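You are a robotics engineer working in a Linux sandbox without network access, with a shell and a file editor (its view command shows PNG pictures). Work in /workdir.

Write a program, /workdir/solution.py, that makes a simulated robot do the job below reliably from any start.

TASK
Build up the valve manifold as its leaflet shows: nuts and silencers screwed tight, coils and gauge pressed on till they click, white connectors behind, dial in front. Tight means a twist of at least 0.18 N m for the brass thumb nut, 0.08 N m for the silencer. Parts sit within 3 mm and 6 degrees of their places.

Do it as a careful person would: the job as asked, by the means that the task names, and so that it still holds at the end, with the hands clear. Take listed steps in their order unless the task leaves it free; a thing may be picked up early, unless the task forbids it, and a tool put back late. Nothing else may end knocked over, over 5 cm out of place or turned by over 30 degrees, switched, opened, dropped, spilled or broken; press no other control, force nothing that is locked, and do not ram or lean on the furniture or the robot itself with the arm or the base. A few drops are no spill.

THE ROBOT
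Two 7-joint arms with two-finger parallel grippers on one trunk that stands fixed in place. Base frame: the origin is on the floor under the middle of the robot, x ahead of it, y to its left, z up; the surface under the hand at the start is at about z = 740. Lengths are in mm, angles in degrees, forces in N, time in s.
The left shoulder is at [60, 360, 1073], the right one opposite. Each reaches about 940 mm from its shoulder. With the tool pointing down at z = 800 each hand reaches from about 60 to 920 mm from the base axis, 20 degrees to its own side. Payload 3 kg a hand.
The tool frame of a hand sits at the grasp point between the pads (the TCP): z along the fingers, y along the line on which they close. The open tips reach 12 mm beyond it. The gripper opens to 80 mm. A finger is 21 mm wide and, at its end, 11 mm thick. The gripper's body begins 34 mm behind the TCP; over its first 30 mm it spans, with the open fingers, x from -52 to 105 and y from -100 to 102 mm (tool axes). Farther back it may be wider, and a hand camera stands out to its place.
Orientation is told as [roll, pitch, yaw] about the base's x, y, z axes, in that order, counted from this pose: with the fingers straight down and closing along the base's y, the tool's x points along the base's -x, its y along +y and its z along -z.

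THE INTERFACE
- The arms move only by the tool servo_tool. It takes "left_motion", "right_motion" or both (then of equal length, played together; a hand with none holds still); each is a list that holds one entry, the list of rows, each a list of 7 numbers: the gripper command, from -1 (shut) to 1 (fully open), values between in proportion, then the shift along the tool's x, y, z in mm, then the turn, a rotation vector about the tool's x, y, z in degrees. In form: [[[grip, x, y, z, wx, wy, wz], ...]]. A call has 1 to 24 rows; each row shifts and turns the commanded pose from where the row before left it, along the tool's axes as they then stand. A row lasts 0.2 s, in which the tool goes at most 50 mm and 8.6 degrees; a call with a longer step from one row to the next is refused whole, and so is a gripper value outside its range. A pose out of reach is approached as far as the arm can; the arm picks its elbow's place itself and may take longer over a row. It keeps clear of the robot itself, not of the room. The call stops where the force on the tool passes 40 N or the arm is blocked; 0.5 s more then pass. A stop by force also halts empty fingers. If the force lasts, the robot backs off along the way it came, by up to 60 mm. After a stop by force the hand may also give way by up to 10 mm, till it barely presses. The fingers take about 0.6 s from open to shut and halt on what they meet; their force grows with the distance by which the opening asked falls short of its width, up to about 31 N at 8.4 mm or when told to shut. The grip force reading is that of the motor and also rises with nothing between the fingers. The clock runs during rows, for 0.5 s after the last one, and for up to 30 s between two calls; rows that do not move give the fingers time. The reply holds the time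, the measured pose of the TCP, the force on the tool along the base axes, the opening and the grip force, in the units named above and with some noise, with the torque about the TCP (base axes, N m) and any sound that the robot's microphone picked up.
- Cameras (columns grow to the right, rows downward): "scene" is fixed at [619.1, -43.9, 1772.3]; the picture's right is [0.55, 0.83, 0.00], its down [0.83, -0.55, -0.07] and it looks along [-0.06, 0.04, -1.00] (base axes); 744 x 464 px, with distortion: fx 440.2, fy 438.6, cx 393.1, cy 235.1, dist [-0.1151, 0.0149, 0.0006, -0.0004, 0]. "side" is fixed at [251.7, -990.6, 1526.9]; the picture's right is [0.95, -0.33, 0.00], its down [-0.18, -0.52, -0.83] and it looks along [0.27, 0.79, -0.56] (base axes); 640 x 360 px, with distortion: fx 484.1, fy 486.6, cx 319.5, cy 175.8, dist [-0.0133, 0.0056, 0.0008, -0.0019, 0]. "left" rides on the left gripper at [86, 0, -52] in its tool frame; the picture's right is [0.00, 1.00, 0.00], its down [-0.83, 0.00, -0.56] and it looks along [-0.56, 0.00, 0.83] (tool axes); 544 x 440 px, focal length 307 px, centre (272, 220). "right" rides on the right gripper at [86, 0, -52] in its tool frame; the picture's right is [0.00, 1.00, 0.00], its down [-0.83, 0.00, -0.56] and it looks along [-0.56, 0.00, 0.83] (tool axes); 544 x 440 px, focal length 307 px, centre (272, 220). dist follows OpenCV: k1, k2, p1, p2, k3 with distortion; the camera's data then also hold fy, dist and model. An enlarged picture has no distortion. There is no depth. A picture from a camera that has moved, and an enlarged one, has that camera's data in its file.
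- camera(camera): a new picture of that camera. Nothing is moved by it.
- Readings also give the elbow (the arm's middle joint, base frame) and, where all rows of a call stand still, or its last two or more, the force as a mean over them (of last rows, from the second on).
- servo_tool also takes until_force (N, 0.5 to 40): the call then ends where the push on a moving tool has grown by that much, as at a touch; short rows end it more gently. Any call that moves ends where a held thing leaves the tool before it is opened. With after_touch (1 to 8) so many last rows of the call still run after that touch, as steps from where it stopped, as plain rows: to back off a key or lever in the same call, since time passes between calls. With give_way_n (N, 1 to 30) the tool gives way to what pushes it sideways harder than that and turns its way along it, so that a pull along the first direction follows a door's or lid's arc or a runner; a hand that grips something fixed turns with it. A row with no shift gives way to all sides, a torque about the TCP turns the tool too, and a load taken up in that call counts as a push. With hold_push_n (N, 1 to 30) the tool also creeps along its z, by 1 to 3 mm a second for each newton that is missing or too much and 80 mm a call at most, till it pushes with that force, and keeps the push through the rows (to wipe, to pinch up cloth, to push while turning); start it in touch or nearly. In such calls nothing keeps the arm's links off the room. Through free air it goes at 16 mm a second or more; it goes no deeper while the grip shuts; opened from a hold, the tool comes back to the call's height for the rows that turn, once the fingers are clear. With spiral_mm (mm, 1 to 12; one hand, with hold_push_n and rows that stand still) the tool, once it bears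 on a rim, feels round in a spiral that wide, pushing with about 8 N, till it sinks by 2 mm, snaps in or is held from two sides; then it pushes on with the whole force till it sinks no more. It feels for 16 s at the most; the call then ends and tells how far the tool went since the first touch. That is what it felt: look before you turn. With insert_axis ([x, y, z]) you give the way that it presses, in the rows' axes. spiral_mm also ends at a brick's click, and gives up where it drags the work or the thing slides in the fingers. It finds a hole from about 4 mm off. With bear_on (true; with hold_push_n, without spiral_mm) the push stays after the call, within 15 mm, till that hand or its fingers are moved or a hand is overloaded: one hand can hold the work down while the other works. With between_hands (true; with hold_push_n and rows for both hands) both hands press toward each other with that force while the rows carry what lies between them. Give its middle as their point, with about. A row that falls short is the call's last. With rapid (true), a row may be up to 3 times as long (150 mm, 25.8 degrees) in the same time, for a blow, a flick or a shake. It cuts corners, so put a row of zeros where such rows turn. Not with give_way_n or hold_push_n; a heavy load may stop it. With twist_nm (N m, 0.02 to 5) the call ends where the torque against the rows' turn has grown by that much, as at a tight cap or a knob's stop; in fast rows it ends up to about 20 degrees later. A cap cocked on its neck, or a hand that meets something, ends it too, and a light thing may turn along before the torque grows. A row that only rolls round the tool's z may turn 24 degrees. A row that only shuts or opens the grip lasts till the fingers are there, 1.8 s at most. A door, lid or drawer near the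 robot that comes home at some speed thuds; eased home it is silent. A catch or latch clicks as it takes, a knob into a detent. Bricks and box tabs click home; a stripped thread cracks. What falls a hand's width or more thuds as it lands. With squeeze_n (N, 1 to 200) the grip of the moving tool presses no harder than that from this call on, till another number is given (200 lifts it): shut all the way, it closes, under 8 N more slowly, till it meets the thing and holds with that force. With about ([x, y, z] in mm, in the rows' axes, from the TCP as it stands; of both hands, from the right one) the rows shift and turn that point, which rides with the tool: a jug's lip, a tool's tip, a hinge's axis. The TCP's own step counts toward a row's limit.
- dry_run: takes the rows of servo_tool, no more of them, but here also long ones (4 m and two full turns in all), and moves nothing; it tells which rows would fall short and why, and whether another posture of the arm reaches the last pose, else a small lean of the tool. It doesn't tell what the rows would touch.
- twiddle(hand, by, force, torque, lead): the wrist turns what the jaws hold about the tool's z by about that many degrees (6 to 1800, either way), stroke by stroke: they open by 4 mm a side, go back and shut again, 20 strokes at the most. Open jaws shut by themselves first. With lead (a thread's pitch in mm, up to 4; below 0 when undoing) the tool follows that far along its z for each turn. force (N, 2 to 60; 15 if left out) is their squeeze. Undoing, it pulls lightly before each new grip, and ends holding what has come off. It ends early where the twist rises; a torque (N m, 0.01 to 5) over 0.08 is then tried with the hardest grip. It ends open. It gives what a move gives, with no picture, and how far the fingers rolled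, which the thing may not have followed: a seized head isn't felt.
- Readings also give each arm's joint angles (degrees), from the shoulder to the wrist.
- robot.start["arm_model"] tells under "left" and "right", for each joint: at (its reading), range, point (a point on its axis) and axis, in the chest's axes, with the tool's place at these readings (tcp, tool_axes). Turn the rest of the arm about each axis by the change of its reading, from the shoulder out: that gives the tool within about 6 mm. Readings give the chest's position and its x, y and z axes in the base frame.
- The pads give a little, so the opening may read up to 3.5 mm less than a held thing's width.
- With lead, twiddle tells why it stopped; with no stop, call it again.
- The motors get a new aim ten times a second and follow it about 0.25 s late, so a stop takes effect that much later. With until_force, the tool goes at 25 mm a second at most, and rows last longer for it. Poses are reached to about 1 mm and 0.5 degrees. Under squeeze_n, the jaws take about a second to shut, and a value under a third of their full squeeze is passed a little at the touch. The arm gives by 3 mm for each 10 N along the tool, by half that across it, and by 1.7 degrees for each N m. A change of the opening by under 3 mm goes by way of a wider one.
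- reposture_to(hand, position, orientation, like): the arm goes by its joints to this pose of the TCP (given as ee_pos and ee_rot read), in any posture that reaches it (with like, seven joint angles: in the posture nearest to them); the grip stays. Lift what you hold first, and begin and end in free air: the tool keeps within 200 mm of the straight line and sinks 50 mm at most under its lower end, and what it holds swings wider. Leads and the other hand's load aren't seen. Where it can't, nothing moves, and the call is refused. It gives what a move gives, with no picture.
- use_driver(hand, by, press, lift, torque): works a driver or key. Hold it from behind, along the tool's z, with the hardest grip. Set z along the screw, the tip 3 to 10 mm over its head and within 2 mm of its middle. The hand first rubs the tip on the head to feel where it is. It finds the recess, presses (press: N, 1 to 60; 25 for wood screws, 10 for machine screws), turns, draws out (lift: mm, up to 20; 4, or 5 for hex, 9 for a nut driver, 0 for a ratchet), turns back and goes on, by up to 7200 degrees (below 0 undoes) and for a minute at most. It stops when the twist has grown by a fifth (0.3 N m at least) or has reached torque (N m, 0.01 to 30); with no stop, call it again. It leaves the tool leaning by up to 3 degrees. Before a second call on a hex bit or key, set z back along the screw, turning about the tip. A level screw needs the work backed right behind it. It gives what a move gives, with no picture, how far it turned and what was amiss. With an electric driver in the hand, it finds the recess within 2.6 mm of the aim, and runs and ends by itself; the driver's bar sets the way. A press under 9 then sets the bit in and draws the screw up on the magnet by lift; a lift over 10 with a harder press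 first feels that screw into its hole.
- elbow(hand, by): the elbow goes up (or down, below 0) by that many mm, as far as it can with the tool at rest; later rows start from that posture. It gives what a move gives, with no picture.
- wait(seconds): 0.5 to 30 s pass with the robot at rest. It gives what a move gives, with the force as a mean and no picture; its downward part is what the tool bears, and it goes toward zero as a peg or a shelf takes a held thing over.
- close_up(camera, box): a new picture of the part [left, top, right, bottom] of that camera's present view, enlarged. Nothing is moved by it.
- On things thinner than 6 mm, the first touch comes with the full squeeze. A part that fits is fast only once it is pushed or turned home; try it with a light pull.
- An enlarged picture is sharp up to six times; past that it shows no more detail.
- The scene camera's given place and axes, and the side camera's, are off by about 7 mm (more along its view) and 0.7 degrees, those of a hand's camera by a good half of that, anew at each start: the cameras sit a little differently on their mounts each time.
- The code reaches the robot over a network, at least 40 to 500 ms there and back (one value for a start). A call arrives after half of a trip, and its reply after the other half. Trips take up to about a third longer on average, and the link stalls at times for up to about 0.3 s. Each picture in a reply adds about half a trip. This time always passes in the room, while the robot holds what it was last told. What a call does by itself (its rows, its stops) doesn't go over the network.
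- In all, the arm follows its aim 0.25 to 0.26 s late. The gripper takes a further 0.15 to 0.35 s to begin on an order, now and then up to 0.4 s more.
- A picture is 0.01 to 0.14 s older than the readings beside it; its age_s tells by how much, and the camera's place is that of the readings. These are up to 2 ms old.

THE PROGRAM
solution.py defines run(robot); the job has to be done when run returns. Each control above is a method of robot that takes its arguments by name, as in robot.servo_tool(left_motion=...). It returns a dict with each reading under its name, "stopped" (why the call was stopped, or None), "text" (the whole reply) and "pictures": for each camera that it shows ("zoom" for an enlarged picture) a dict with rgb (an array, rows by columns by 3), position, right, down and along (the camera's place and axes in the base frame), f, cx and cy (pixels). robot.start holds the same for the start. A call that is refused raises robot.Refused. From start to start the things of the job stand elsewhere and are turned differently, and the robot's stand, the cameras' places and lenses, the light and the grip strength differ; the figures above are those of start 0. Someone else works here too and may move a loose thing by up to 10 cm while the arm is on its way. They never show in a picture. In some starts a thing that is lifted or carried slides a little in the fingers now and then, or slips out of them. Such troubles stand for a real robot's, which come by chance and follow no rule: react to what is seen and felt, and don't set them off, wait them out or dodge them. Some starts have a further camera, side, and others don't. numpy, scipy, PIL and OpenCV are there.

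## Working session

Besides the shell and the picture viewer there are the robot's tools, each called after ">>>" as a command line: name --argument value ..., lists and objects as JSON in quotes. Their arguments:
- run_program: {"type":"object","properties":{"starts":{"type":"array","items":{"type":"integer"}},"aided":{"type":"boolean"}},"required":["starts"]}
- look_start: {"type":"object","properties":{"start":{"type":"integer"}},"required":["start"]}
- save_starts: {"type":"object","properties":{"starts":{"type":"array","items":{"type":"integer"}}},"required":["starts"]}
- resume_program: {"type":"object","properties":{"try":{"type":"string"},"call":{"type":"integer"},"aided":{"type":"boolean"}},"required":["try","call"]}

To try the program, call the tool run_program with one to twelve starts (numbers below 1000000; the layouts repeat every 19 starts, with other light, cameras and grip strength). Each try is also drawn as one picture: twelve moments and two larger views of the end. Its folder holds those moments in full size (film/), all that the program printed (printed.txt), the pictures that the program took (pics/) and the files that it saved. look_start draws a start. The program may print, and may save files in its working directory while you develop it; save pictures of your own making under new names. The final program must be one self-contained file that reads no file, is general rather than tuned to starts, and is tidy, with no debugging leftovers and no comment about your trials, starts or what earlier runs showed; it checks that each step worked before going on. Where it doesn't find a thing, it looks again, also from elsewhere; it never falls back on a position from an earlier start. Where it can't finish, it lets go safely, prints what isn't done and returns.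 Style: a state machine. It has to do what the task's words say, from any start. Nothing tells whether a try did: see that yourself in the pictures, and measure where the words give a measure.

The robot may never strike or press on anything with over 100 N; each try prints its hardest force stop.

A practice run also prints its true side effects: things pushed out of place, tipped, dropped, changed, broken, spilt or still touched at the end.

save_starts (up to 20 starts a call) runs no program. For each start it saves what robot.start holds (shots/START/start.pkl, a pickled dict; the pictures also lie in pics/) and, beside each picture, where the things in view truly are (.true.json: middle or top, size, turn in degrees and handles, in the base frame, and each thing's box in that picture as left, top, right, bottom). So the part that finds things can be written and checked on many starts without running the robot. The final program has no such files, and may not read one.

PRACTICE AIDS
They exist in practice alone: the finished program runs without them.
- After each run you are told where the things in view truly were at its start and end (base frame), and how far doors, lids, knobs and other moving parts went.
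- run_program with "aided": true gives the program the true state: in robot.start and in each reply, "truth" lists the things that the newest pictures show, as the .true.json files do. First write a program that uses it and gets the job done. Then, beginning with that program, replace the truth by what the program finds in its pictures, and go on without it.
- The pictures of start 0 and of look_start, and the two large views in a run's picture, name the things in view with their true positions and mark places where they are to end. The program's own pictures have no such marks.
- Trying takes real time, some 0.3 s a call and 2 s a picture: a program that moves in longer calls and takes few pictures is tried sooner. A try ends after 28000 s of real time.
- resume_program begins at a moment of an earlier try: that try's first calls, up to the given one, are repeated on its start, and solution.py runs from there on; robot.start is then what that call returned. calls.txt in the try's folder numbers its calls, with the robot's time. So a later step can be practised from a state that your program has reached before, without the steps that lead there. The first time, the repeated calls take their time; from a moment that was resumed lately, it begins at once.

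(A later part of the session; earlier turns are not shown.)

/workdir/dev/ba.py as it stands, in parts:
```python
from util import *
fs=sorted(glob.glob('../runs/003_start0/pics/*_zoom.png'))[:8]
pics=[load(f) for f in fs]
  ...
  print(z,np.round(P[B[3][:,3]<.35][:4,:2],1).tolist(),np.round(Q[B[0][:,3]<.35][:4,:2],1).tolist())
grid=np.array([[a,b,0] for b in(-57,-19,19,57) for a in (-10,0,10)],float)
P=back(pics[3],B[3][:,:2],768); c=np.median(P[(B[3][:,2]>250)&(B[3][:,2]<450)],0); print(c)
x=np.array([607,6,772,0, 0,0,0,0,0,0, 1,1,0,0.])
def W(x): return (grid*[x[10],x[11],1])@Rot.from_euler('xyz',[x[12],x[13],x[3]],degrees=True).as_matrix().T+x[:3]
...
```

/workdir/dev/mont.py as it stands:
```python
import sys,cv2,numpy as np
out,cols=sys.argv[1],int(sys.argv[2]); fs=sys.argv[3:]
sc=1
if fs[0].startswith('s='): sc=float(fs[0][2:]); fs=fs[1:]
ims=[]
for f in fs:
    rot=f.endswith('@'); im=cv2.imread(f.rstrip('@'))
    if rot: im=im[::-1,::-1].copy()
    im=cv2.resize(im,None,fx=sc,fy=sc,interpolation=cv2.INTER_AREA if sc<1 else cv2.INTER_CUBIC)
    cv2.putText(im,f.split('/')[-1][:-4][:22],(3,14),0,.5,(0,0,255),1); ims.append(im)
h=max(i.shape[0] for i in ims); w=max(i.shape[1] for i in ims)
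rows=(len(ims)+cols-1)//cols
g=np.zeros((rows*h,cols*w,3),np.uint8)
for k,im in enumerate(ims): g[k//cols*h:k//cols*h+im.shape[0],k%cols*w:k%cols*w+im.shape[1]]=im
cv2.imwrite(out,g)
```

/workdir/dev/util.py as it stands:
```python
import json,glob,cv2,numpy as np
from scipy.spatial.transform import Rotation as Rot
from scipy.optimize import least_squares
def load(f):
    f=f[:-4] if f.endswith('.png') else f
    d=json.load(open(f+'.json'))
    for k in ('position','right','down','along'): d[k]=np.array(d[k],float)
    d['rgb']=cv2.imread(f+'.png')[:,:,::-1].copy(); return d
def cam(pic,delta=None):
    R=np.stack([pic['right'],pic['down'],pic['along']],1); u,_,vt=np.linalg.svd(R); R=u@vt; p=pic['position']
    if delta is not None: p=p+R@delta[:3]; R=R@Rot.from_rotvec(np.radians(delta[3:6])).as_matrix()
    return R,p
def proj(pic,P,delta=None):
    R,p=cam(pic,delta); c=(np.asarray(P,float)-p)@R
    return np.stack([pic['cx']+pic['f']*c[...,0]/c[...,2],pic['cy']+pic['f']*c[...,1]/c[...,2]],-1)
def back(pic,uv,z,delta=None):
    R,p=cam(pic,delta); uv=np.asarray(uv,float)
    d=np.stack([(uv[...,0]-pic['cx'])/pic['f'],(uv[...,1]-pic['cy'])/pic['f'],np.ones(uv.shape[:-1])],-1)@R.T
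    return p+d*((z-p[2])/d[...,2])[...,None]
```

```bash
cd /workdir/dev && cat > base0.py <<'E'
import math, time, pickle
import numpy as np, cv2
from scipy.spatial.transform import Rotation as Rot
np.set_printoptions(precision=2,suppress=True,linewidth=200)
R0=np.diag([-1.,1.,-1.])
def rpy(r,p,y): return Rot.from_euler('xyz',[r,p,y],degrees=True).as_matrix()@R0
def rv(v): return Rot.from_rotvec(np.radians(np.array(v,float))).as_matrix()
def logr(R): return np.degrees(Rot.from_matrix(R).as_rotvec())
def ty(yaw,pitch=0,roll=0): return rv([0,0,yaw])@rv([roll,0,0])@rv([0,pitch,0])@R0
class Arm:
    def __init__(s,robot,side):
        s.r=robot; s.side=side; s.g=1.0; s.upd(robot.start); s.mid=70 if side=='right' else -70
        s.g=min(1,s.w/40-1) if robot.start[side+'_gripper_force']<3 else -1
    def upd(s,rep):
        s.rep=rep
        s.p=np.array(rep[s.side+'_ee_pos'],float); s.R=rpy(*rep[s.side+'_ee_rot'])
        s.w=rep[s.side+'_gripper_width']; s.f=np.array(rep[s.side+'_ft_force'])
    def split(s,R):
        z=R[:,2]; ax=np.cross([0,0,-1],z); n=np.linalg.norm(ax)
        sw=ax/max(n,1e-9)*math.degrees(math.atan2(n,-z[2])); Z=rv(-sw)@R@R0
        yaw=math.degrees(math.atan2(Z[1,0],Z[0,0]))
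        return sw,(yaw-s.mid+180)%360-180+s.mid
    def rows(s,p,R,g=None,step=45,ang=8,n=None,p0=None,Ra=None):
        g=s.g if g is None else g
        p0=s.p if p0 is None else p0; Ra=s.R if Ra is None else Ra
        d=np.array(p,float)-p0; (s0,y0),(s1,y1)=s.split(Ra),s.split(R)
        n=n or max(1,math.ceil(max(np.linalg.norm(d)/step,math.hypot(np.linalg.norm(s1-s0),y1-y0)*1.15/ang)))
        out=[]
        for i in range(1,n+1):
            Ri=rv(s0+(s1-s0)*i/n)@rv([0,0,y0+(y1-y0)*i/n])@R0
            out.append([g,*(Ra.T@d/n),*logr(Ra.T@Ri)]); Ra=Ri
        return [[float(v) for v in r] for r in out]
    def send(s,rows,**kw):
        for i in range(0,len(rows),24):
            rep=s.r.servo_tool(**{s.side+'_motion':[rows[i:i+24]]},**kw); s.upd(rep)
            if rep['stopped']: print('STOP',rep['stopped']); break
        s.g=rows[-1][0]
        return rep
    def go(s,p,R=None,g=None,step=45,settle=2,**kw):
        rows=s.rows(p,s.R if R is None else R,g,step)
        if not kw: rows+=[[rows[-1][0]]+[0.]*6]*settle
        return s.send(rows,**kw)
    def grip(s,w,**kw):
        return s.send([[w/40-1,0,0,0,0,0,0]],**kw)
    def look(s,target,dist,R,**kw):
        along=R@np.array([-.563,0,.8264]); cam=np.array(target,float)-along*dist
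        return s.go(cam-R@np.array([86,0,-52.]),R,**kw)
    def pic(s):
        rep=s.r.camera(camera=s.side); s.upd(rep); return rep['pictures'][s.side]
    def zoom(s,P,k):
        c=s.R.T@(np.array(P,float)-s.p)-[86,0,-52]; z=c@[-.563,0,.8264]
        u=272+306.9*c[1]/z; v=220+306.9*(c@[-.8264,0,-.563])/z
        bw,bh=544/k,440/k
        l=min(max(u-bw/2,0),544-bw); t=min(max(v-bh/2,0),440-bh)
        rep=s.r.close_up(camera=s.side,box=[int(l),int(t),int(l+bw),int(t+bh)]); s.upd(rep)
        return rep['pictures']['zoom']
def extra(rep):
    return [l for l in rep['text'].split('\n') if not l.startswith(('left_','right_','chest','t:','left joints','right joints'))]
E
cat > e3.py <<'E'
def run(robot):
    R=Arm(robot,'right'); L=Arm(robot,'left')
    L.go([500,380,1080])
    T=np.array([610,3,772.])
    for k,(o,d) in enumerate((((0,10),200),((55,10),200),((-55,10),200),((0,32),170),((0,-10),220),((90,10),200),((150,0),200),((30,25,20),170))):
        Rt=ty(*o); along=Rt@np.array([-.563,0,.8264]); want=T-along*d-Rt@np.array([86,0,-52.])
        rep=R.look(T,d,Rt,settle=0)
        print(o,R.p-want,logr(R.R@Rt.T),rep['right_joint angles'])
        for i in range(3):
            R.send([[1,0,0,0,0,0,0]]); print('   ',R.p-want,logr(R.R@Rt.T))
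        if k<3:
            for i in range(2):
                R.go(want,Rt); print('  fix ',R.p-want,logr(R.R@Rt.T))
        R.zoom(T,2)
    R.go([545,-100,850],rpy(0,0,0))
    print(robot.dry_run(right_motion=[[[1,-400,0,0,0,0,0],[1,0,0,0,0,0,170]]])['text'])
    for w in (80,22,0):
        t=time.time()
        rep=R.grip(w); print(w,R.w,rep['right_gripper_force'],rep['t'])
        R.go([545,-100,760],rpy(0,0,0))
        rep=R.go([545,-100,745],rpy(0,0,0),step=2,until_force=4); print(R.p,R.f,rep['t'],extra(rep))
        rep=R.send([[R.g,0,0,0,0,0,0]]*2); print(R.p,R.f)
        rep=R.send([[R.g,0,0,0,0,0,0]]*2); print(R.p,R.f)
        R.go([545,-100,800],rpy(0,0,0)); print(R.p,time.time()-t)
    # the right hand's fingers seen by the left hand
    R.grip(22)
    R.go([560,-60,900],ty(0))
    L.go([500,300,1000],ty(-90))
    L.look([560,-60,905],230,ty(-90,-45)); L.pic(); L.zoom([560,-60,905],4)
    R.go([560,-60,900],ty(90)); L.pic(); L.zoom([560,-60,905],3)
    L.go([500,380,1080],ty(0))
    R.go([480,-60,900],ty(0),g=1)
    for T in ([600,-83,795],[610,120,790]):
        R.look(T,200,ty(0,-35))
        R.zoom(T,3)
    for T in ([610,-130,772],[610,120,772]):
        R.look(T,200,ty(0,30))
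        R.zoom(T,2.5)
E
cat base0.py e3.py > ../solution.py
```

```text
(no output)
```

>>> run_program --starts '[0]'

```text
start 0: the program crashed; ended at 9 s after 8 calls; force stops 0; side effects: none; picture: runs/004_start0/film.png
truly, at the start (base frame, mm): valve gasket middle [546.0, 146.0, 744.0], turned -58.0 degrees; valve gasket middle [698.0, 265.0, 741.0], turned 84.0 degrees; valve gasket middle [566.0, 214.0, 741.0], turned 75.0 degrees; valve gasket middle [704.0, 112.0, 749.0], turned 69.0 degrees; blue valve middle [799.0, -282.0, 761.0], turned -97.0 degrees; yellow valve middle [797.0, -227.0, 761.0], turned -69.0 degrees; red valve middle [765.0, -159.0, 761.0], turned -88.0 degrees; blanking block middle [557.0, -259.0, 752.0], turned -101.0 degrees; clamp bar middle [680.0, 23.0, 744.0], turned 75.0 degrees; solenoid coil middle [675.0, -149.0, 752.0], turned -84.0 degrees; solenoid coil middle [706.0, -211.0, 752.0], turned -71.0 degrees; solenoid coil middle [726.0, -256.0, 752.0], turned -103.0 degrees; brass thumb nut middle [640.0, 200.0, 747.0], turned -79.0 degrees; silencer middle [780.0, -45.0, 773.0], turned 0.0 degrees; brass thumb nut middle [647.0, -240.0, 747.0], turned 33.0 degrees; silencer middle [780.0, -97.0, 773.0], turned 0.0 degrees
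truly, at the end (base frame, mm): valve gasket middle [546.0, 146.0, 744.0], turned -58.0 degrees; valve gasket middle [698.0, 265.0, 741.0], turned 84.0 degrees; valve gasket middle [566.0, 214.0, 741.0], turned 75.0 degrees; valve gasket middle [704.0, 112.0, 749.0], turned 69.0 degrees; blue valve middle [799.0, -282.0, 761.0], turned -97.0 degrees; yellow valve middle [797.0, -227.0, 761.0], turned -69.0 degrees; red valve middle [765.0, -159.0, 761.0], turned -88.0 degrees; blanking block middle [557.0, -259.0, 752.0], turned -101.0 degrees; clamp bar middle [680.0, 23.0, 744.0], turned 75.0 degrees; solenoid coil middle [675.0, -149.0, 752.0], turned -84.0 degrees; solenoid coil middle [706.0, -211.0, 752.0], turned -71.0 degrees; solenoid coil middle [726.0, -256.0, 752.0], turned -103.0 degrees; brass thumb nut middle [640.0, 200.0, 747.0], turned -79.0 degrees; silencer middle [780.0, -45.0, 773.0], turned 0.0 degrees; brass thumb nut middle [647.0, -240.0, 747.0], turned 33.0 degrees; silencer middle [780.0, -97.0, 773.0], turned 0.0 degrees
(0, 10) [-0.37 -1.4  -0.58] [-0.2   0.2   0.14] [23.3, 35.2, 10.7, 94.8, -1.0, 59.2, 33.0]
    [-0.57 -1.   -0.48] [-0.1   0.1   0.12]
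    [-0.47 -1.   -0.38] [-0.1   0.1   0.12]
    [-0.47 -1.   -0.38] [-0.1   0.1   0.12]
  fix  [-0.07 -0.4   0.62] [-0.1   0.1   0.12]
  fix  [0.23 0.3  0.02] [ 0.3  -0.1  -0.45]
Traceback (most recent call last):
  File "solution.py", line 72, in run
    R.zoom(T,2)
    ~~~~~~^^^^^
  File "solution.py", line 55, in zoom
    rep=s.r.close_up(camera=s.side,box=[int(l),int(t),int(l+bw),int(t+bh)]); s.upd(rep)
                                                                             ~~~~~^^^^^
  File "solution.py", line 16, in upd
    s.p=np.array(rep[s.side+'_ee_pos'],float); s.R=rpy(*rep[s.side+'_ee_rot'])
                 ~~~^^^^^^^^^^^^^^^^^^
KeyError: 'right_ee_pos'
```

```bash
cd /workdir/dev && sed -i 's/; s.upd(rep)\n        return rep\[.pictures.\]\[.zoom.\]//; s/int(t+bh)\]); s.upd(rep)/int(t+bh)])/; s/rep=s.r.camera(camera=s.side); s.upd(rep);/rep=s.r.camera(camera=s.side);/' base0.py && sed -i 's/for i in range(3):/for i in range(2):/; s/if k<3:/if k<2:/; s/            for i in range(2):\n                R.go/XX/' e3.py && python3 - <<'E'
s=open('e3.py').read()
s=s.replace("""            for i in range(2):
                R.go(want,Rt); print('  fix ',R.p-want,logr(R.R@Rt.T))
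""","""            for i in range(5):
                R.go(want,Rt); print('  fix ',R.p-want,logr(R.R@Rt.T))
            for d in (0.2,0.2,0.2,0.5,0.5,-0.5,1,1,-1,5,-5):
                p=R.p.copy(); Ra=R.R; R.send([[1,0,d,0,0,0,0],[1,0,0,0,0,0,0]]); print('  step',d,R.p-p,logr(R.R@Ra.T))
""").replace("if k<2","if k<1")
open('e3.py','w').write(s)
E
cat base0.py e3.py > ../solution.py
```

```text
(no output)
```

>>> run_program --starts '[0]'

```text
start 0: the program ran to its end; ended at 106 s after 88 calls; force stops 3, the hardest at 41 N; side effects: none; picture: runs/005_start0/film.png
truly, at the start (base frame, mm): valve gasket middle [546.0, 146.0, 744.0], turned -58.0 degrees; valve gasket middle [698.0, 265.0, 741.0], turned 84.0 degrees; valve gasket middle [566.0, 214.0, 741.0], turned 75.0 degrees; valve gasket middle [704.0, 112.0, 749.0], turned 69.0 degrees; blue valve middle [799.0, -282.0, 761.0], turned -97.0 degrees; yellow valve middle [797.0, -227.0, 761.0], turned -69.0 degrees; red valve middle [765.0, -159.0, 761.0], turned -88.0 degrees; blanking block middle [557.0, -259.0, 752.0], turned -101.0 degrees; clamp bar middle [680.0, 23.0, 744.0], turned 75.0 degrees; solenoid coil middle [675.0, -149.0, 752.0], turned -84.0 degrees; solenoid coil middle [706.0, -211.0, 752.0], turned -71.0 degrees; solenoid coil middle [726.0, -256.0, 752.0], turned -103.0 degrees; brass thumb nut middle [640.0, 200.0, 747.0], turned -79.0 degrees; silencer middle [780.0, -45.0, 773.0], turned 0.0 degrees; brass thumb nut middle [647.0, -240.0, 747.0], turned 33.0 degrees; silencer middle [780.0, -97.0, 773.0], turned 0.0 degrees
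truly, at the end (base frame, mm): valve gasket middle [546.0, 146.0, 744.0], turned -58.0 degrees; valve gasket middle [698.0, 265.0, 741.0], turned 84.0 degrees; valve gasket middle [566.0, 214.0, 741.0], turned 75.0 degrees; valve gasket middle [704.0, 112.0, 749.0], turned 69.0 degrees; blue valve middle [799.0, -282.0, 761.0], turned -97.0 degrees; yellow valve middle [797.0, -227.0, 761.0], turned -69.0 degrees; red valve middle [765.0, -159.0, 761.0], turned -88.0 degrees; blanking block middle [557.0, -259.0, 752.0], turned -101.0 degrees; clamp bar middle [680.0, 23.0, 744.0], turned 75.0 degrees; solenoid coil middle [675.0, -149.0, 752.0], turned -84.0 degrees; solenoid coil middle [706.0, -211.0, 752.0], turned -71.0 degrees; solenoid coil middle [726.0, -256.0, 752.0], turned -103.0 degrees; brass thumb nut middle [640.0, 200.0, 747.0], turned -79.0 degrees; silencer middle [780.0, -45.0, 773.0], turned 0.0 degrees; brass thumb nut middle [647.0, -240.0, 747.0], turned 33.0 degrees; silencer middle [780.0, -97.0, 773.0], turned 0.0 degrees
 [-0.84 -0.5   0.42] [-0.1  -0.17  0.1 ]
(30, 25, 20) [-0.08  0.47 -1.02] [-0.12  0.03  0.07] [17.8, 61.4, 15.2, 55.2, 4.0, 91.0, -7.0]
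    [ 0.22  0.27 -0.82] [0.01 0.01 0.33]
    [ 0.22  0.27 -0.72] [0.01 0.01 0.33]
right hand would fall short: row 1, 2 (row 1: the arm is stretched; short by 119.0 mm and 0.0 degrees; no clear posture reaches the last pose from here)
80 80.1 0.0 57.1
STOP stopped in row 4 (right hand): the force on the tool passed its limit at 40 N (the readings are from after the stop); the commanded pose is now the measured one
STOP stopped in row 3 (right hand): the force on the tool changed by as much as was asked; the commanded pose now lies on the row's line, as far along as the tool got
[545.3 -99.5 772.8] [-1.1  0.2  1.6] 59.5 ['stops so far: 1, the hardest at 40 N', "stopped in row 3 (right hand): the force on the tool changed by as much as was asked; the commanded pose now lies on the row's line, as far along as the tool got"]
[545.4 -99.4 772.9] [-0.5  0.1  1.1]
[545.4 -99.4 772.9] [-0.8  0.1  1.2]
[ 544.9 -100.3  800.3] 4.730534315109253
22 22.2 0.1 64.0
STOP stopped in row 3 (right hand): the force on the tool passed its limit at 41 N (the readings are from after the stop); the commanded pose is now the measured one
STOP stopped in row 2 (right hand): the force on the tool changed by as much as was asked; the commanded pose now lies on the row's line, as far along as the tool got
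[545.5 -98.7 772.8] [-0.6 -0.7  1.6] 66.0 ['stops so far: 2, the hardest at 41 N', "stopped in row 2 (right hand): the force on the tool changed by as much as was asked; the commanded pose now lies on the row's line, as far along as the tool got"]
[545.1 -99.7 772.5] [0.1 0.  0.1]
[545.1 -99.7 772.5] [0.  0.  0.7]
[545.  -99.2 799.7] 4.828779458999634
0 0.0 23.1 70.3
STOP stopped in row 3 (right hand): the force on the tool passed its limit at 40 N (the readings are from after the stop); the commanded pose is now the measured one
STOP stopped in row 2 (right hand): the force on the tool changed by as much as was asked; the commanded pose now lies on the row's line, as far along as the tool got
[544.6 -99.5 773. ] [ 0.4 -0.1 -0.1] 72.2 ['stops so far: 3, the hardest at 41 N', "stopped in row 2 (right hand): the force on the tool changed by as much as was asked; the commanded pose now lies on the row's line, as far along as the tool got"]
[544.6 -99.5 772.9] [ 0.7 -0.8 -0.9]
[544.6 -99.5 772.9] [-0.6  0.   0.2]
[ 545.8 -100.1  800.2] 4.561836004257202
```

```bash
cd /workdir/runs/005_start0; head -42 printed.txt | cut -c1-150; cd pics; ls *.png | tr '\n' ' '; python3 ../../../dev/mont.py /tmp/a.png 4 s=0.85 $(ls *.png | tail -8)
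```

```text
(0, 10) [-0.37 -1.4  -0.58] [-0.2   0.2   0.14] [23.3, 35.2, 10.7, 94.8, -1.0, 59.2, 33.0]
    [-0.57 -1.   -0.48] [-0.1   0.1   0.12]
    [-0.47 -1.   -0.38] [-0.1   0.1   0.12]
  fix  [ 0.03 -0.3   0.62] [-0.1   0.1   0.12]
  fix  [0.33 0.2  0.52] [ 0.3  -0.1  -0.45]
  fix  [ 0.43  0.5  -0.58] [-0.1   0.1   0.12]
  fix  [-0.07 -0.2   0.32] [-0.1   0.1   0.02]
  fix  [-0.27  0.2  -0.08] [ 0.3  -0.1   0.05]
  step 0.2 [-0.1  0.  -0.1] [0. 0. 0.]
  step 0.2 [ 0.1 -0.1  0. ] [0. 0. 0.]
  step 0.2 [-0.3  1.4  0.1] [0. 0. 0.]
  step 0.5 [0.1 0.  0. ] [0. 0. 0.]
  step 0.5 [ 0.7  1.1 -0.2] [0. 0. 0.]
  step -0.5 [-0.6 -1.   0.2] [ 0.1  -0.1  -0.02]
  step 1 [ 0.2  0.8 -0.3] [-0.1   0.1   0.02]
  step 1 [-0.3  1.5  0.2] [0. 0. 0.]
  step -1 [ 0.4 -1.1 -0.3] [0. 0. 0.]
  step 5 [-0.1  5.2 -0.1] [0. 0. 0.]
  step -5 [-0.4 -5.3  0.3] [ 0.1   0.   -0.02]
(55, 10) [ 0.54 -0.36  0.22] [-0.36  0.01  0.04] [20.6, 36.5, 16.2, 93.2, -15.1, 62.0, -12.1]
    [ 0.34 -0.46  0.12] [-0.33 -0.13 -0.05]
    [ 0.34 -0.46  0.12] [-0.33 -0.13 -0.05]
(-55, 10) [0.04 0.26 0.12] [-0.03 -0.14 -0.22] [29.0, 31.9, 3.5, 101.4, 10.9, 47.7, 79.7]
    [0.24 0.16 0.02] [-0.03 -0.14 -0.02]
    [ 0.24  0.16 -0.08] [-0.11 -0.2  -0.02]
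(0, 32) [0.04 0.4  0.71] [ 0.25 -0.2  -0.06] [21.3, 65.3, 12.8, 46.8, 3.8, 96.5, 29.1]
    [-0.16  0.7  -0.39] [ 0.17 -0.1  -0.21]
    [-0.06  0.6  -0.39] [ 0.17 -0.1  -0.21]
(0, -10) [ 0.23 -0.8  -0.16] [-0.1   0.2   0.18] [32.0, 21.6, 5.1, 120.0, -14.9, 31.4, 48.7]
    [ 0.33 -0.4   0.14] [-0.1   0.3   0.28]
    [ 0.33 -0.4   0.14] [-0.1   0.3   0.28]
(90, 10) [-0.1   0.03  0.12] [ 0.    0.1  -0.02] [18.5, 35.3, 19.0, 96.5, -22.7, 57.8, -41.7]
    [0.3  0.13 0.42] [-0.   0.  -0.1]
    [0.3  0.13 0.52] [-0.   0.  -0.1]
(150, 0) [-1.14 -0.1   0.62] [-0.1  -0.17  0.4 ] [3.9, 38.4, 31.9, 98.0, -25.4, 50.9, -103.8]
    [-0.94 -0.5   0.42] [-0.1  -0.17  0.1 ]
    [-0.84 -0.5   0.42] [-0.1  -0.17  0.1 ]
(30, 25, 20) [-0.08  0.47 -1.02] [-0.12  0.03  0.07] [17.8, 61.4, 15.2, 55.2, 4.0, 91.0, -7.0]
    [ 0.22  0.27 -0.82] [0.01 0.01 0.33]
    [ 0.22  0.27 -0.72] [0.01 0.01 0.33]
right hand would fall short: row 1, 2 (row 1: the arm is stretched; short by 119.0 mm and 0.0 degrees; no clear posture reaches the last pose from her
80 80.1 0.0 57.1
000_left.png 000_right.png 000_scene.png 000_side.png 024_zoom.png 029_zoom.png 034_zoom.png 039_zoom.png 043_zoom.png 048_zoom.png 053_zoom.png 058_zoom.png 088_left.png 089_zoom.png 092_left.png 093_zoom.png 098_zoom.png 101_zoom.png 103_zoom.png 105_zoom.png 
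```

View /tmp/a.png

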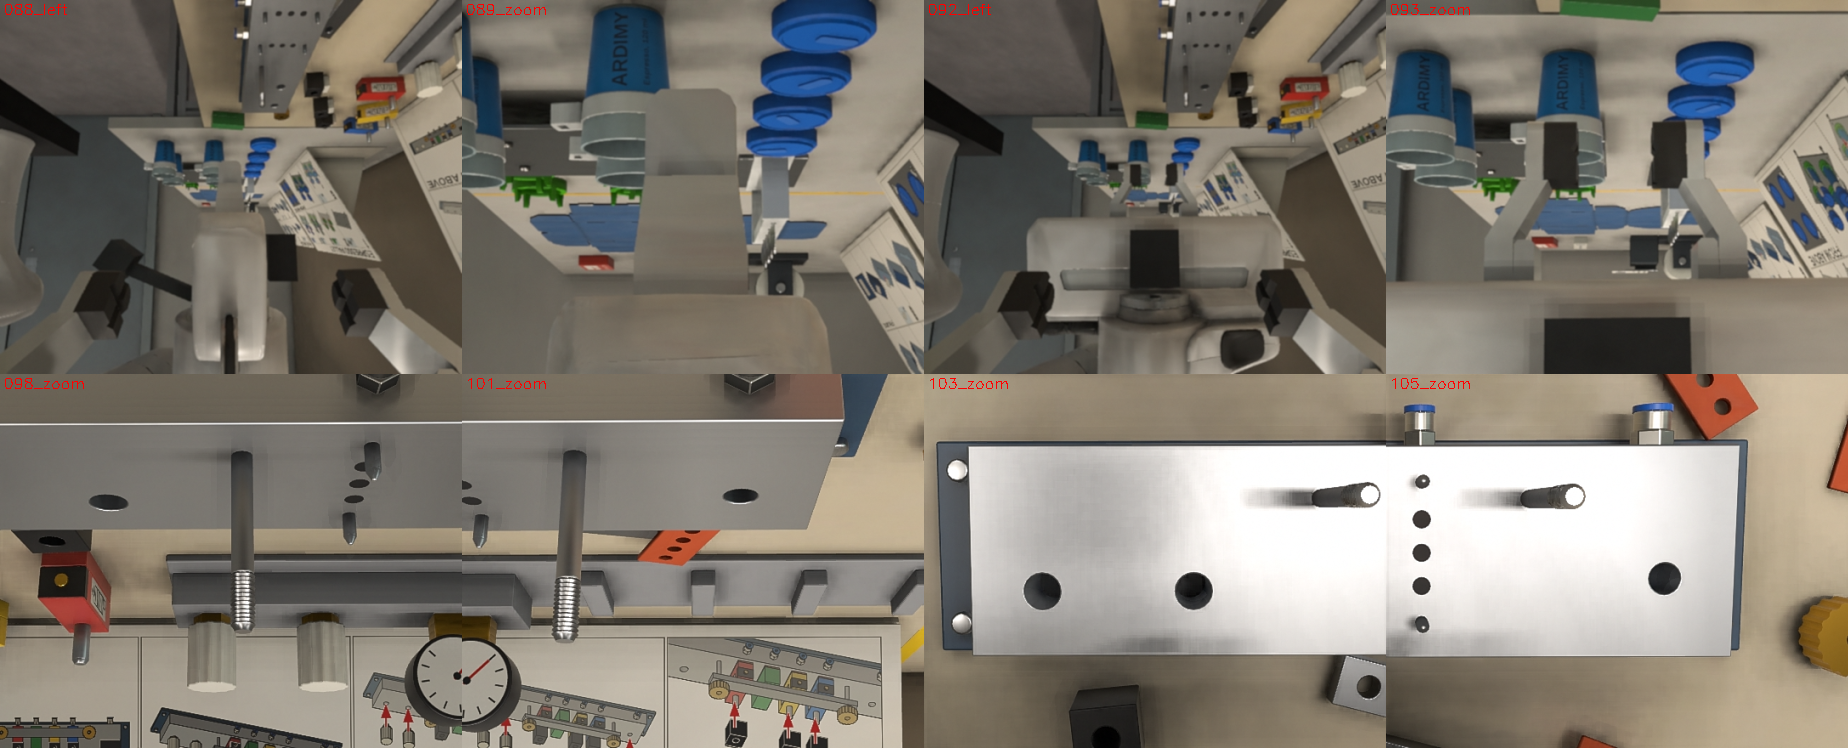

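```bash
cd /workdir/dev; sed -i 's/003_start0/005_start0/; s/for b in(-57,-19,19,57)/for b in(-54,-18,18,54)/; s/x=np.array(\[607,6,772,0, 0,0,0,0,0,0,/x=np.array([610,3,772.5,0, -2.7,1.1,3,-.8,-.15,.67,/' ba.py; python3 ba.py | tail -5
cat > meas1.py <<'E'
from util import *
x=np.load('cal0.npy'); D=x[4:10]
Rm=Rot.from_euler('z',x[3],degrees=True).as_matrix()
def M(P): return np.round((P-x[:3])@Rm,1)
def tri(obs):
    A=np.zeros((3,3));b=np.zeros(3)
    for p,uv in obs:
        o=cam(p,D)[1]; d=back(p,uv,700,D)-o; d/=np.linalg.norm(d); Q=np.eye(3)-np.outer(d,d); A+=Q; b+=Q@o
    return np.linalg.solve(A,b)
r='../runs/005_start0/pics/'
a,b,c,d=[load(r+n+'_zoom') for n in('098','101','103','105')]
def U(k,u,v): return [(u-462*k)/.85,(v-374)/.85]
for n,p,k,uv in (('sil2',c,2,(1042,591)),('sil1',c,2,(1193,591)),('gauge',d,3,(1664,578)),('c',c,2,(969,447)),('c',c,2,(974,655)),('c',d,3,(1738,446)),('c',d,3,(1730,656)),('studbase',a,0,(241,456)),('studbase',b,1,(574,455)),('sil1',a,0,(108,502)),('g',b,1,(741,495)),('pinbase',a,0,(372,446)),('pinbase',a,0,(349,516))):
    print(n,M(back(p,U(k,*uv),x[2],D)))
for n,p,k,uv in (('plate',c,2,(937,442)),('plate',c,2,(943,650)),('plate',d,3,(1748,440)),('plate',d,3,(1738,650))):
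    print(n,M(back(p,U(k,*uv),746,D)))
print('stud',M(tri([(a,U(0,243,628)),(c,U(2,1369,494))])),M(tri([(b,U(1,565,638)),(d,U(3,1574,495))])))
print('pin',M(tri([(b,U(1,481,546)),(d,U(3,1423,623))])))
E
python3 meas1.py
```

```text
3 [np.int64(12), np.int64(12), np.int64(12), np.int64(12), np.int64(10), np.int64(12), np.int64(12), np.int64(12)] [ 6.10278e+02  2.74100e+00  7.72650e+02 -4.91000e-01 -1.83900e+00
  1.84700e+00  4.21600e+00 -6.01000e-01 -4.41000e-01  6.85000e-01
  1.00400e+00  1.00300e+00  4.10000e-02  1.24000e-01] 0.3435678462151892
[-0.11 -0.49] [-0.39 -0.19] [ 0.3  -0.07] [ 0.56 -0.2 ] [-0.11  0.6 ] [ 0.2  -0.02] [0.04 0.4 ] [-0.51  0.22] [0.018 0.015 0.099 0.186 0.185 0.158 0.687 0.054 0.056 0.182 0.004 0.003
 0.047 0.206]
sil2 [  13.5 -170.1    0. ]
sil1 [  13.5 -124.1    0. ]
gauge [  7.4 127.    0. ]
c [ -30.  -191.2    0. ]
c [  33.3 -191.4    0. ]
c [-31.7 147.4   0. ]
c [ 31.2 147.8   0. ]
studbase [-14.9 -86.1   0. ]
studbase [-17.   85.8   0. ]
sil1 [  12.2 -124.     0. ]
g [  6.8 127.3   0. ]
pinbase [-19.6 -53.6   0. ]
pinbase [ 23.9 -53.4   0. ]
plate [ -34.2 -209.9  -26.7]
plate [  37.6 -210.1  -26.7]
plate [-36.  164.8 -26.7]
plate [ 35.4 164.7 -26.7]
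stud [-14.8 -86.   45.2] [-16.9  86.1  45.3]
pin [19.5 54.4  9.1]
```

```bash
cd /workdir/dev && cat > e4.py <<'E'
def run(robot):
    R=Arm(robot,'right'); L=Arm(robot,'left'); log=[]
    def snap(A,T,k,tag):
        a=dict(A.rep); z=A.zoom(T,k); rep=A.send([[A.g,0,0,0,0,0,0]])
        log.append((tag,A.side,{k:v for k,v in a.items() if k.startswith(A.side)},z,{k:v for k,v in rep.items() if k.startswith(A.side)}))
    T=np.array([610,3,772.])
    for A,B,s in ((R,L,1),(L,R,-1)):
        B.go([450,s*400,1080],ty(0))
        for o,d,off in (((0,10),200,(0,0,0)),((0,10),200,(0,90,0)),((0,10),200,(0,-90,0)),((0,28),170,(0,0,0)),((0,-10),200,(-60,0,0)),((-50,10),200,(0,0,0)),((70,10),200,(0,0,0)),((140,0),200,(0,0,0)),((0,0),120,(0,0,0))):
            A.look(T+off+[0,0,70*(d<150)],d,ty(o[0]*s,o[1]),settle=3); snap(A,T,2,'cal')
    # parts
    for T,k in (([698,265,741],4),([640,200,747],5),([704,112,749],4),([780,10,790],3)):
        for o in ((0,0),(-70,0)):
            L.look(T,200,ty(*o),settle=3); snap(L,T,k,'part')
    L.go([450,400,1080],ty(0))
    for T,k in (([765,-159,760],4),([675,-149,752],5),([780,-70,775],3)):
        for o in ((0,0),(80,-20),(0,25)):
            R.look(T,210,ty(*o),settle=3); snap(R,T,k,'part')
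    # hand
    R.grip(20)
    R.go([540,-60,900],ty(0))
    L.go([480,300,1000],ty(-90))
    L.look([540,-60,905],260,ty(-90,-55),settle=3)
    for yaw in (0,90,-70):
        R.go([540,-60,900],ty(yaw),settle=3)
        for T,k in (([540,-60,905],4),([540,-60,980],1.2)):
            snap(L,T,k,'hand'); log.append(('pose',R.p,R.R,R.w))
    pickle.dump(log,open('log.pkl','wb'))
E
cat base0.py e4.py > ../solution.py
```

```text
(no output)
```

>>> run_program --starts '[0]'

```text
start 0: the program ran to its end; ended at 174 s after 128 calls; force stops 0; side effects: none; picture: runs/006_start0/film.png
truly, at the start (base frame, mm): valve gasket middle [546.0, 146.0, 744.0], turned -58.0 degrees; valve gasket middle [698.0, 265.0, 741.0], turned 84.0 degrees; valve gasket middle [566.0, 214.0, 741.0], turned 75.0 degrees; valve gasket middle [704.0, 112.0, 749.0], turned 69.0 degrees; blue valve middle [799.0, -282.0, 761.0], turned -97.0 degrees; yellow valve middle [797.0, -227.0, 761.0], turned -69.0 degrees; red valve middle [765.0, -159.0, 761.0], turned -88.0 degrees; blanking block middle [557.0, -259.0, 752.0], turned -101.0 degrees; clamp bar middle [680.0, 23.0, 744.0], turned 75.0 degrees; solenoid coil middle [675.0, -149.0, 752.0], turned -84.0 degrees; solenoid coil middle [706.0, -211.0, 752.0], turned -71.0 degrees; solenoid coil middle [726.0, -256.0, 752.0], turned -103.0 degrees; brass thumb nut middle [640.0, 200.0, 747.0], turned -79.0 degrees; silencer middle [780.0, -45.0, 773.0], turned 0.0 degrees; brass thumb nut middle [647.0, -240.0, 747.0], turned 33.0 degrees; silencer middle [780.0, -97.0, 773.0], turned 0.0 degrees
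truly, at the end (base frame, mm): valve gasket middle [546.0, 146.0, 744.0], turned -58.0 degrees; valve gasket middle [698.0, 265.0, 741.0], turned 84.0 degrees; valve gasket middle [566.0, 214.0, 741.0], turned 75.0 degrees; valve gasket middle [704.0, 112.0, 749.0], turned 69.0 degrees; blue valve middle [799.0, -282.0, 761.0], turned -97.0 degrees; yellow valve middle [797.0, -227.0, 761.0], turned -69.0 degrees; red valve middle [765.0, -159.0, 761.0], turned -88.0 degrees; blanking block middle [557.0, -259.0, 752.0], turned -101.0 degrees; clamp bar middle [680.0, 23.0, 744.0], turned 75.0 degrees; solenoid coil middle [675.0, -149.0, 752.0], turned -84.0 degrees; solenoid coil middle [706.0, -211.0, 752.0], turned -71.0 degrees; solenoid coil middle [726.0, -256.0, 752.0], turned -103.0 degrees; brass thumb nut middle [640.0, 200.0, 747.0], turned -79.0 degrees; silencer middle [780.0, -45.0, 773.0], turned 0.0 degrees; brass thumb nut middle [647.0, -240.0, 747.0], turned 33.0 degrees; silencer middle [780.0, -97.0, 773.0], turned 0.0 degrees
```

```bash
cd /workdir/dev; ls ../runs/006_start0; cat > ba2.py <<'E'
from util import *
import pickle
from base0 import rpy,logr
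log=pickle.load(open('../runs/006_start0/log.pkl','rb'))
def blobs(pic):
    g=cv2.cvtColor(pic['rgb'],cv2.COLOR_RGB2GRAY).astype(np.float32)
    bg=cv2.morphologyEx(g,cv2.MORPH_CLOSE,np.ones((31,31)))
    r=g/np.maximum(bg,1)
    n,lab,st,c=cv2.connectedComponentsWithStats((r<0.62).astype(np.uint8))
    out=[]
    for i in range(1,n):
        if 40<st[i,4]<700:
            m=cv2.dilate((lab==i).astype(np.uint8),np.ones((3,3)))>0
            lo=np.percentile(r[lab==i],30); w=np.clip((0.85-r)/(0.85-lo-.1),0,1)*m
            ys,xs=np.nonzero(m); w=w[ys,xs]; out.append([(xs*w).sum()/w.sum()+.5,(ys*w).sum()/w.sum()+.5,w.sum(),lo])
    return np.array(out)
grid=np.array([[a,b,0] for b in(-54,-18,18,54) for a in (-10,0,10)],float)
Mt=np.array([[0,-.8264,-.563],[1,0,0],[0,-.563,.8264]])
for side in ('right','left'):
    E=[e for e in log if e[0]=='cal' and e[1]==side]
    for e in E:
        R=rpy(*e[4][side+'_ee_rot']); p=np.array(e[4][side+'_ee_pos'])
        print(p-e[2][side+'_ee_pos'],R.T@(e[3]['position']-p),logr(R.T@cam(e[3])[0]@Mt.T))
    for mode in ('cam','ee'):
        pics=[dict(e[3]) for e in E]
        if mode=='ee':
            for p,e in zip(pics,E): p['position']=e[4][side+'_ee_pos']+cam(p)[0]@Mt.T@[86,0,-52]
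        B=[blobs(p) for p in pics]
        x=np.array([610.3,2.7,772.5,0, 0,0,0,0,0,0.])
        def W(x): return grid@Rot.from_euler('z',x[3],degrees=True).as_matrix().T+x[:3]
        obs=[]
        for p,b in zip(pics,B):
            uv=proj(p,W(x)); D=(b[None,:,:2]-uv[:,None]).reshape(-1,2); D=D[np.linalg.norm(D,axis=1)<35]
            sc=[np.minimum(np.linalg.norm(uv[:,None]+o-b[None,:,:2],axis=2).min(1),5).sum() for o in D]
            d=np.linalg.norm(uv[:,None]+D[np.argmin(sc)]-b[None,:,:2],axis=2); obs.append((d.min(1)<5,b[d.argmin(1),:2]))
        def res(x): return np.concatenate([(proj(p,W(x),x[4:10])-o[1])[o[0]].ravel() for p,o in zip(pics,obs)])
        s=least_squares(res,x,loss='soft_l1',f_scale=.5); x=s.x
        print(side,mode,[int(o[0].sum()) for o in obs],x,np.std(res(x)))
        for p,o in zip(pics,obs): print(np.round((proj(p,W(x),x[4:10])-o[1])[o[0]].mean(0),2),end=' ')
        J=s.jac; print('\n',np.sqrt(np.diag(np.linalg.inv(J.T@J)))*.3)
        if mode=='cam': np.save(f'cal_{side}.npy',x)
E
python3 ba2.py
```

```text
calls.txt
film
film.png
log.pkl
pics
printed.txt
solution.py
[0.  0.  0.1] [ 86.4    0.77 -52.26] [-0.   -0.02 -0.06]
[0.  0.  0.1] [ 86.11   0.67 -52.31] [ 0.02 -0.04 -0.08]
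[-0.1  0.  -0.2] [ 86.6    0.57 -52.22] [ 0.01 -0.03 -0.1 ]
[0.  0.  0.1] [ 86.38   0.66 -52.23] [ 0.01  0.05 -0.11]
[0.1 0.  0.1] [ 86.2    0.69 -52.13] [ 0.01  0.03 -0.06]
[0.  0.1 0.1] [ 86.66   0.35 -51.94] [ 0.02  0.01 -0.11]
[0.  0.1 0.1] [ 85.84   0.01 -52.12] [ 0.04 -0.01 -0.07]
[0.  0.  0.1] [ 86.18  -0.37 -52.25] [ 0.04  0.03 -0.1 ]
[0. 0. 0.] [ 86.6    0.66 -52.  ] [-0.05 -0.04 -0.04]
right cam [8, 8, 8, 9, 8, 9, 9, 9, 8] [614.17   1.24 791.77  -0.18  -3.98   2.65 -15.03  -2.28  -0.29   0.24] 7.11846231275492
[ -0.05 -13.96] [ -0.17 -14.32] [  0.06 -13.06] [0.26 0.43] [0.07 0.93] [11.51 11.49] [-8.34  2.11] [0.31 1.58] [-0.12 -0.24] 
 [0.07 0.03 0.17 0.07 0.11 0.26 0.14 0.08 0.03 0.06]
right ee [8, 8, 8, 9, 8, 9, 9, 9, 8] [614.1    0.66 792.18  -0.16  -3.75   1.76 -15.78  -2.48  -0.29   0.21] 7.0083296428148145
[  0.1  -13.51] [ -0.21 -13.09] [ -0.03 -12.94] [0.29 0.45] [-0.11  1.01] [11.05 11.69] [-9.29  2.14] [0.3  1.76] [-0.2  -0.26] 
 [0.07 0.03 0.18 0.07 0.11 0.27 0.15 0.08 0.03 0.06]
[0.1 0.1 0.2] [ 86.22  -0.04 -52.39] [-0.03  0.02 -0.12]
[ 0.1 -0.1  0. ] [ 86.37   0.01 -52.23] [-0.02 -0.   -0.07]
[-0.1  0.1  0. ] [ 86.41  -0.37 -52.39] [-0.01 -0.02 -0.12]
[0.  0.  0.1] [ 86.44  -0.13 -52.01] [-0.   -0.02 -0.06]
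[ 0.  -0.1 -0.1] [ 86.14   0.04 -52.16] [-0.08 -0.04 -0.06]
[0. 0. 0.] [ 86.52  -0.21 -52.24] [ 0.04  0.02 -0.04]
[ 0.  -0.1  0. ] [ 86.46   0.2  -52.38] [-0.02  0.02 -0.1 ]
[-0.1  0.   0. ] [ 86.62   0.35 -52.25] [ 0.03  0.13 -0.08]
[0. 0. 0.] [ 85.8  -0.1 -52.3] [-0.02 -0.04 -0.07]
left cam [12, 12, 12, 12, 9, 12, 12, 12, 12] [610.47   1.98 773.42  -0.03  -0.64  -0.97  -0.12  -0.43   0.43   0.44] 0.32693709499188706
[-0.19 -0.76] [0.13 0.27] [0.03 0.19] [ 0.22 -0.  ] [-0.19  0.05] [-0.53  0.2 ] [ 0.17 -0.24] [0.08 0.49] [ 0.03 -0.46] 
 [0.02 0.02 0.11 0.02 0.07 0.12 0.09 0.04 0.02 0.01]
left ee [12, 12, 12, 12, 9, 12, 12, 12, 12] [610.04   2.06 771.89  -0.03  -0.68  -1.34   0.88  -0.23   0.47   0.45] 0.20660322878687046
[ 0.22 -0.6 ] [0.05 0.  ] [-0.15  0.02] [0.06 0.15] [0.12 0.08] [-0.23 -0.02] [-0.19 -0.08] [0.13 0.11] [0.02 0.15] 
 [0.02 0.01 0.09 0.02 0.06 0.11 0.08 0.04 0.02 0.01]
```

```bash
cd /workdir/dev; sed -i 's/axis=1)<35\]/axis=1)<70]/' ba2.py; python3 ba2.py | grep -A2 -E "^(right|left)"; python3 - <<'E'
import pickle,numpy as np
from base0 import *
from util import *
log=pickle.load(open('../runs/006_start0/log.pkl','rb'))
Mt=np.array([[0,-.8264,-.563],[1,0,0],[0,-.563,.8264]])
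for e in log:
    if e[0] in('cal','part'):
        s=e[1]; p=np.array(e[4][s+'_ee_pos']); R=cam(e[3])[0]@Mt.T
        print(s[0],p.round(),e[3]['position']-R@[86.3,0,-52.2]-p,end=' | ')
E
```

```text
right cam [8, 8, 8, 9, 8, 9, 9, 9, 8] [614.17   1.24 791.77  -0.18  -3.98   2.65 -15.03  -2.28  -0.29   0.24] 7.11846231275492
[ -0.05 -13.96] [ -0.17 -14.32] [  0.06 -13.06] [0.26 0.43] [0.07 0.93] [11.51 11.49] [-8.34  2.11] [0.31 1.58] [-0.12 -0.24] 
 [0.07 0.03 0.17 0.07 0.11 0.26 0.14 0.08 0.03 0.06]
right ee [8, 8, 8, 9, 8, 9, 9, 9, 8] [614.1    0.66 792.18  -0.16  -3.75   1.76 -15.78  -2.48  -0.29   0.21] 7.0083296428148145
[  0.1  -13.51] [ -0.21 -13.09] [ -0.03 -12.94] [0.29 0.45] [-0.11  1.01] [11.05 11.69] [-9.29  2.14] [0.3  1.76] [-0.2  -0.26] 
 [0.07 0.03 0.18 0.07 0.11 0.27 0.15 0.08 0.03 0.06]
--
left cam [12, 12, 12, 12, 9, 12, 12, 12, 12] [610.47   1.98 773.42  -0.03  -0.64  -0.97  -0.12  -0.43   0.43   0.44] 0.32693709499188706
[-0.19 -0.76] [0.13 0.27] [0.03 0.19] [ 0.22 -0.  ] [-0.19  0.05] [-0.53  0.2 ] [ 0.17 -0.24] [0.08 0.49] [ 0.03 -0.46] 
 [0.02 0.02 0.11 0.02 0.07 0.12 0.09 0.04 0.02 0.01]
left ee [12, 12, 12, 12, 9, 12, 12, 12, 12] [610.04   2.06 771.89  -0.03  -0.68  -1.34   0.88  -0.23   0.47   0.45] 0.20660322878687046
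[ 0.22 -0.6 ] [0.05 0.  ] [-0.15  0.02] [0.06 0.15] [0.12 0.08] [-0.23 -0.02] [-0.19 -0.08] [0.13 0.11] [0.02 0.15] 
 [0.02 0.01 0.09 0.02 0.06 0.11 0.08 0.04 0.02 0.01]
r [603.   2. 888.] [-0.07  0.86  0.11] | r [604.  94. 888.] [0.25 0.78 0.13] | r [602. -86. 888.] [-0.26  0.71  0.12] | r [643.   4. 855.] [-0.14  0.82  0.02] | r [505.   3. 879.] [ 0.09  0.77 -0.11] | r [605.   7. 888.] [ 0.12  0.63 -0.19] | r [608.  -3. 889.] [ 0.09  0.44 -0.14] | r [630. -14. 885.] [0.1  0.25 0.  ] | r [629.   3. 889.] [-0.27  0.76 -0.13] | l [605.   1. 888.] [0.08 0.16 0.15] | l [603.  94. 889.] [-0.06  0.13  0.05] | l [604. -86. 887.] [-0.05 -0.16  0.24] | l [642.   2. 855.] [-0.19 -0.04 -0.09] | l [505.   4. 880.] [0.18 0.2  0.05] | l [606.  -2. 888.] [-0.   -0.3   0.05] | l [608.   9. 888.] [0.29 0.28 0.18] | l [630.  19. 886.] [ 0.63 -0.07 -0.14] | l [629.   3. 891.] [0.53 0.02 0.16] | l [672. 264. 854.] [ 0.31  0.5  -0.07] | l [689. 291. 855.] [ 0.52  0.34 -0.26] | l [613. 201. 860.] [-0.16  0.    0.3 ] | l [631. 224. 861.] [ 0.48  0.17 -0.01] | l [677. 112. 863.] [0.15 0.03 0.23] | l [695. 137. 863.] [0.26 0.12 0.01] | l [753.  10. 904.] [ 0.14 -0.1  -0.05] | l [772.  34. 904.] [0.38 0.41 0.09] | r [ 733. -157.  882.] [-0.17  0.93  0.04] | r [ 754. -231.  864.] [ 0.03  0.87 -0.16] | r [ 779. -175.  879.] [-0.26  1.    0.06] | r [ 642. -150.  874.] [0.02 0.81 0.09] | r [ 663. -218.  854.] [-0.21  0.68 -0.2 ] | r [ 696. -150.  875.] [-0.11  0.93  0.35] | r [748. -70. 898.] [-0.02  0.82  0.3 ] | r [ 768. -140.  878.] [-0.25  0.93  0.11] | r [ 785. -102.  889.] [-0.39  0.7   0.07] | 
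```

```bash
cd /workdir/dev; sed -i 's/x=np.array(\[610.3,2.7,772.5,0, 0,0,0,0,0,0.\])/x=np.array([610.3,2.7,772.5,0, 0,0,0,0,0,0.]) if side=="left" else np.array([610.3,2.7,772.5,0,-1.8,1.8,4.2,-.6,-.44,.3])/' ba2.py; python3 ba2.py | grep -A2 -E "^(right)"; cd ../runs/006_start0/pics; ls *_zoom.png | wc -l;  python3 ../../../dev/mont.py /tmp/a.png 6 s=0.6 $(ls *_zoom.png | sed -n 19,35p) $(ls *_zoom.png | sed -n 1p);  python3 ../../../dev/mont.py /tmp/b.png 3 $(ls *_zoom.png | sed -n '36p;38p;40p;37p;39p;41p')
```

```text
right cam [8, 8, 8, 9, 8, 9, 9, 9, 8] [614.17   1.24 791.77  -0.18  -3.98   2.65 -15.03  -2.28  -0.29   0.24] 7.11846139713224
[ -0.05 -13.96] [ -0.17 -14.32] [  0.06 -13.06] [0.26 0.43] [0.07 0.93] [11.51 11.49] [-8.34  2.11] [0.31 1.58] [-0.12 -0.24] 
 [0.07 0.03 0.17 0.07 0.11 0.26 0.14 0.08 0.03 0.06]
right ee [8, 8, 8, 9, 8, 9, 9, 9, 8] [614.1    0.66 792.18  -0.16  -3.75   1.76 -15.78  -2.48  -0.29   0.21] 7.008331801950326
[  0.1  -13.51] [ -0.21 -13.09] [ -0.03 -12.94] [0.29 0.45] [-0.11  1.01] [11.05 11.69] [-9.29  2.14] [0.3  1.76] [-0.2  -0.26] 
 [0.07 0.03 0.18 0.07 0.11 0.27 0.15 0.08 0.03 0.06]
41
```

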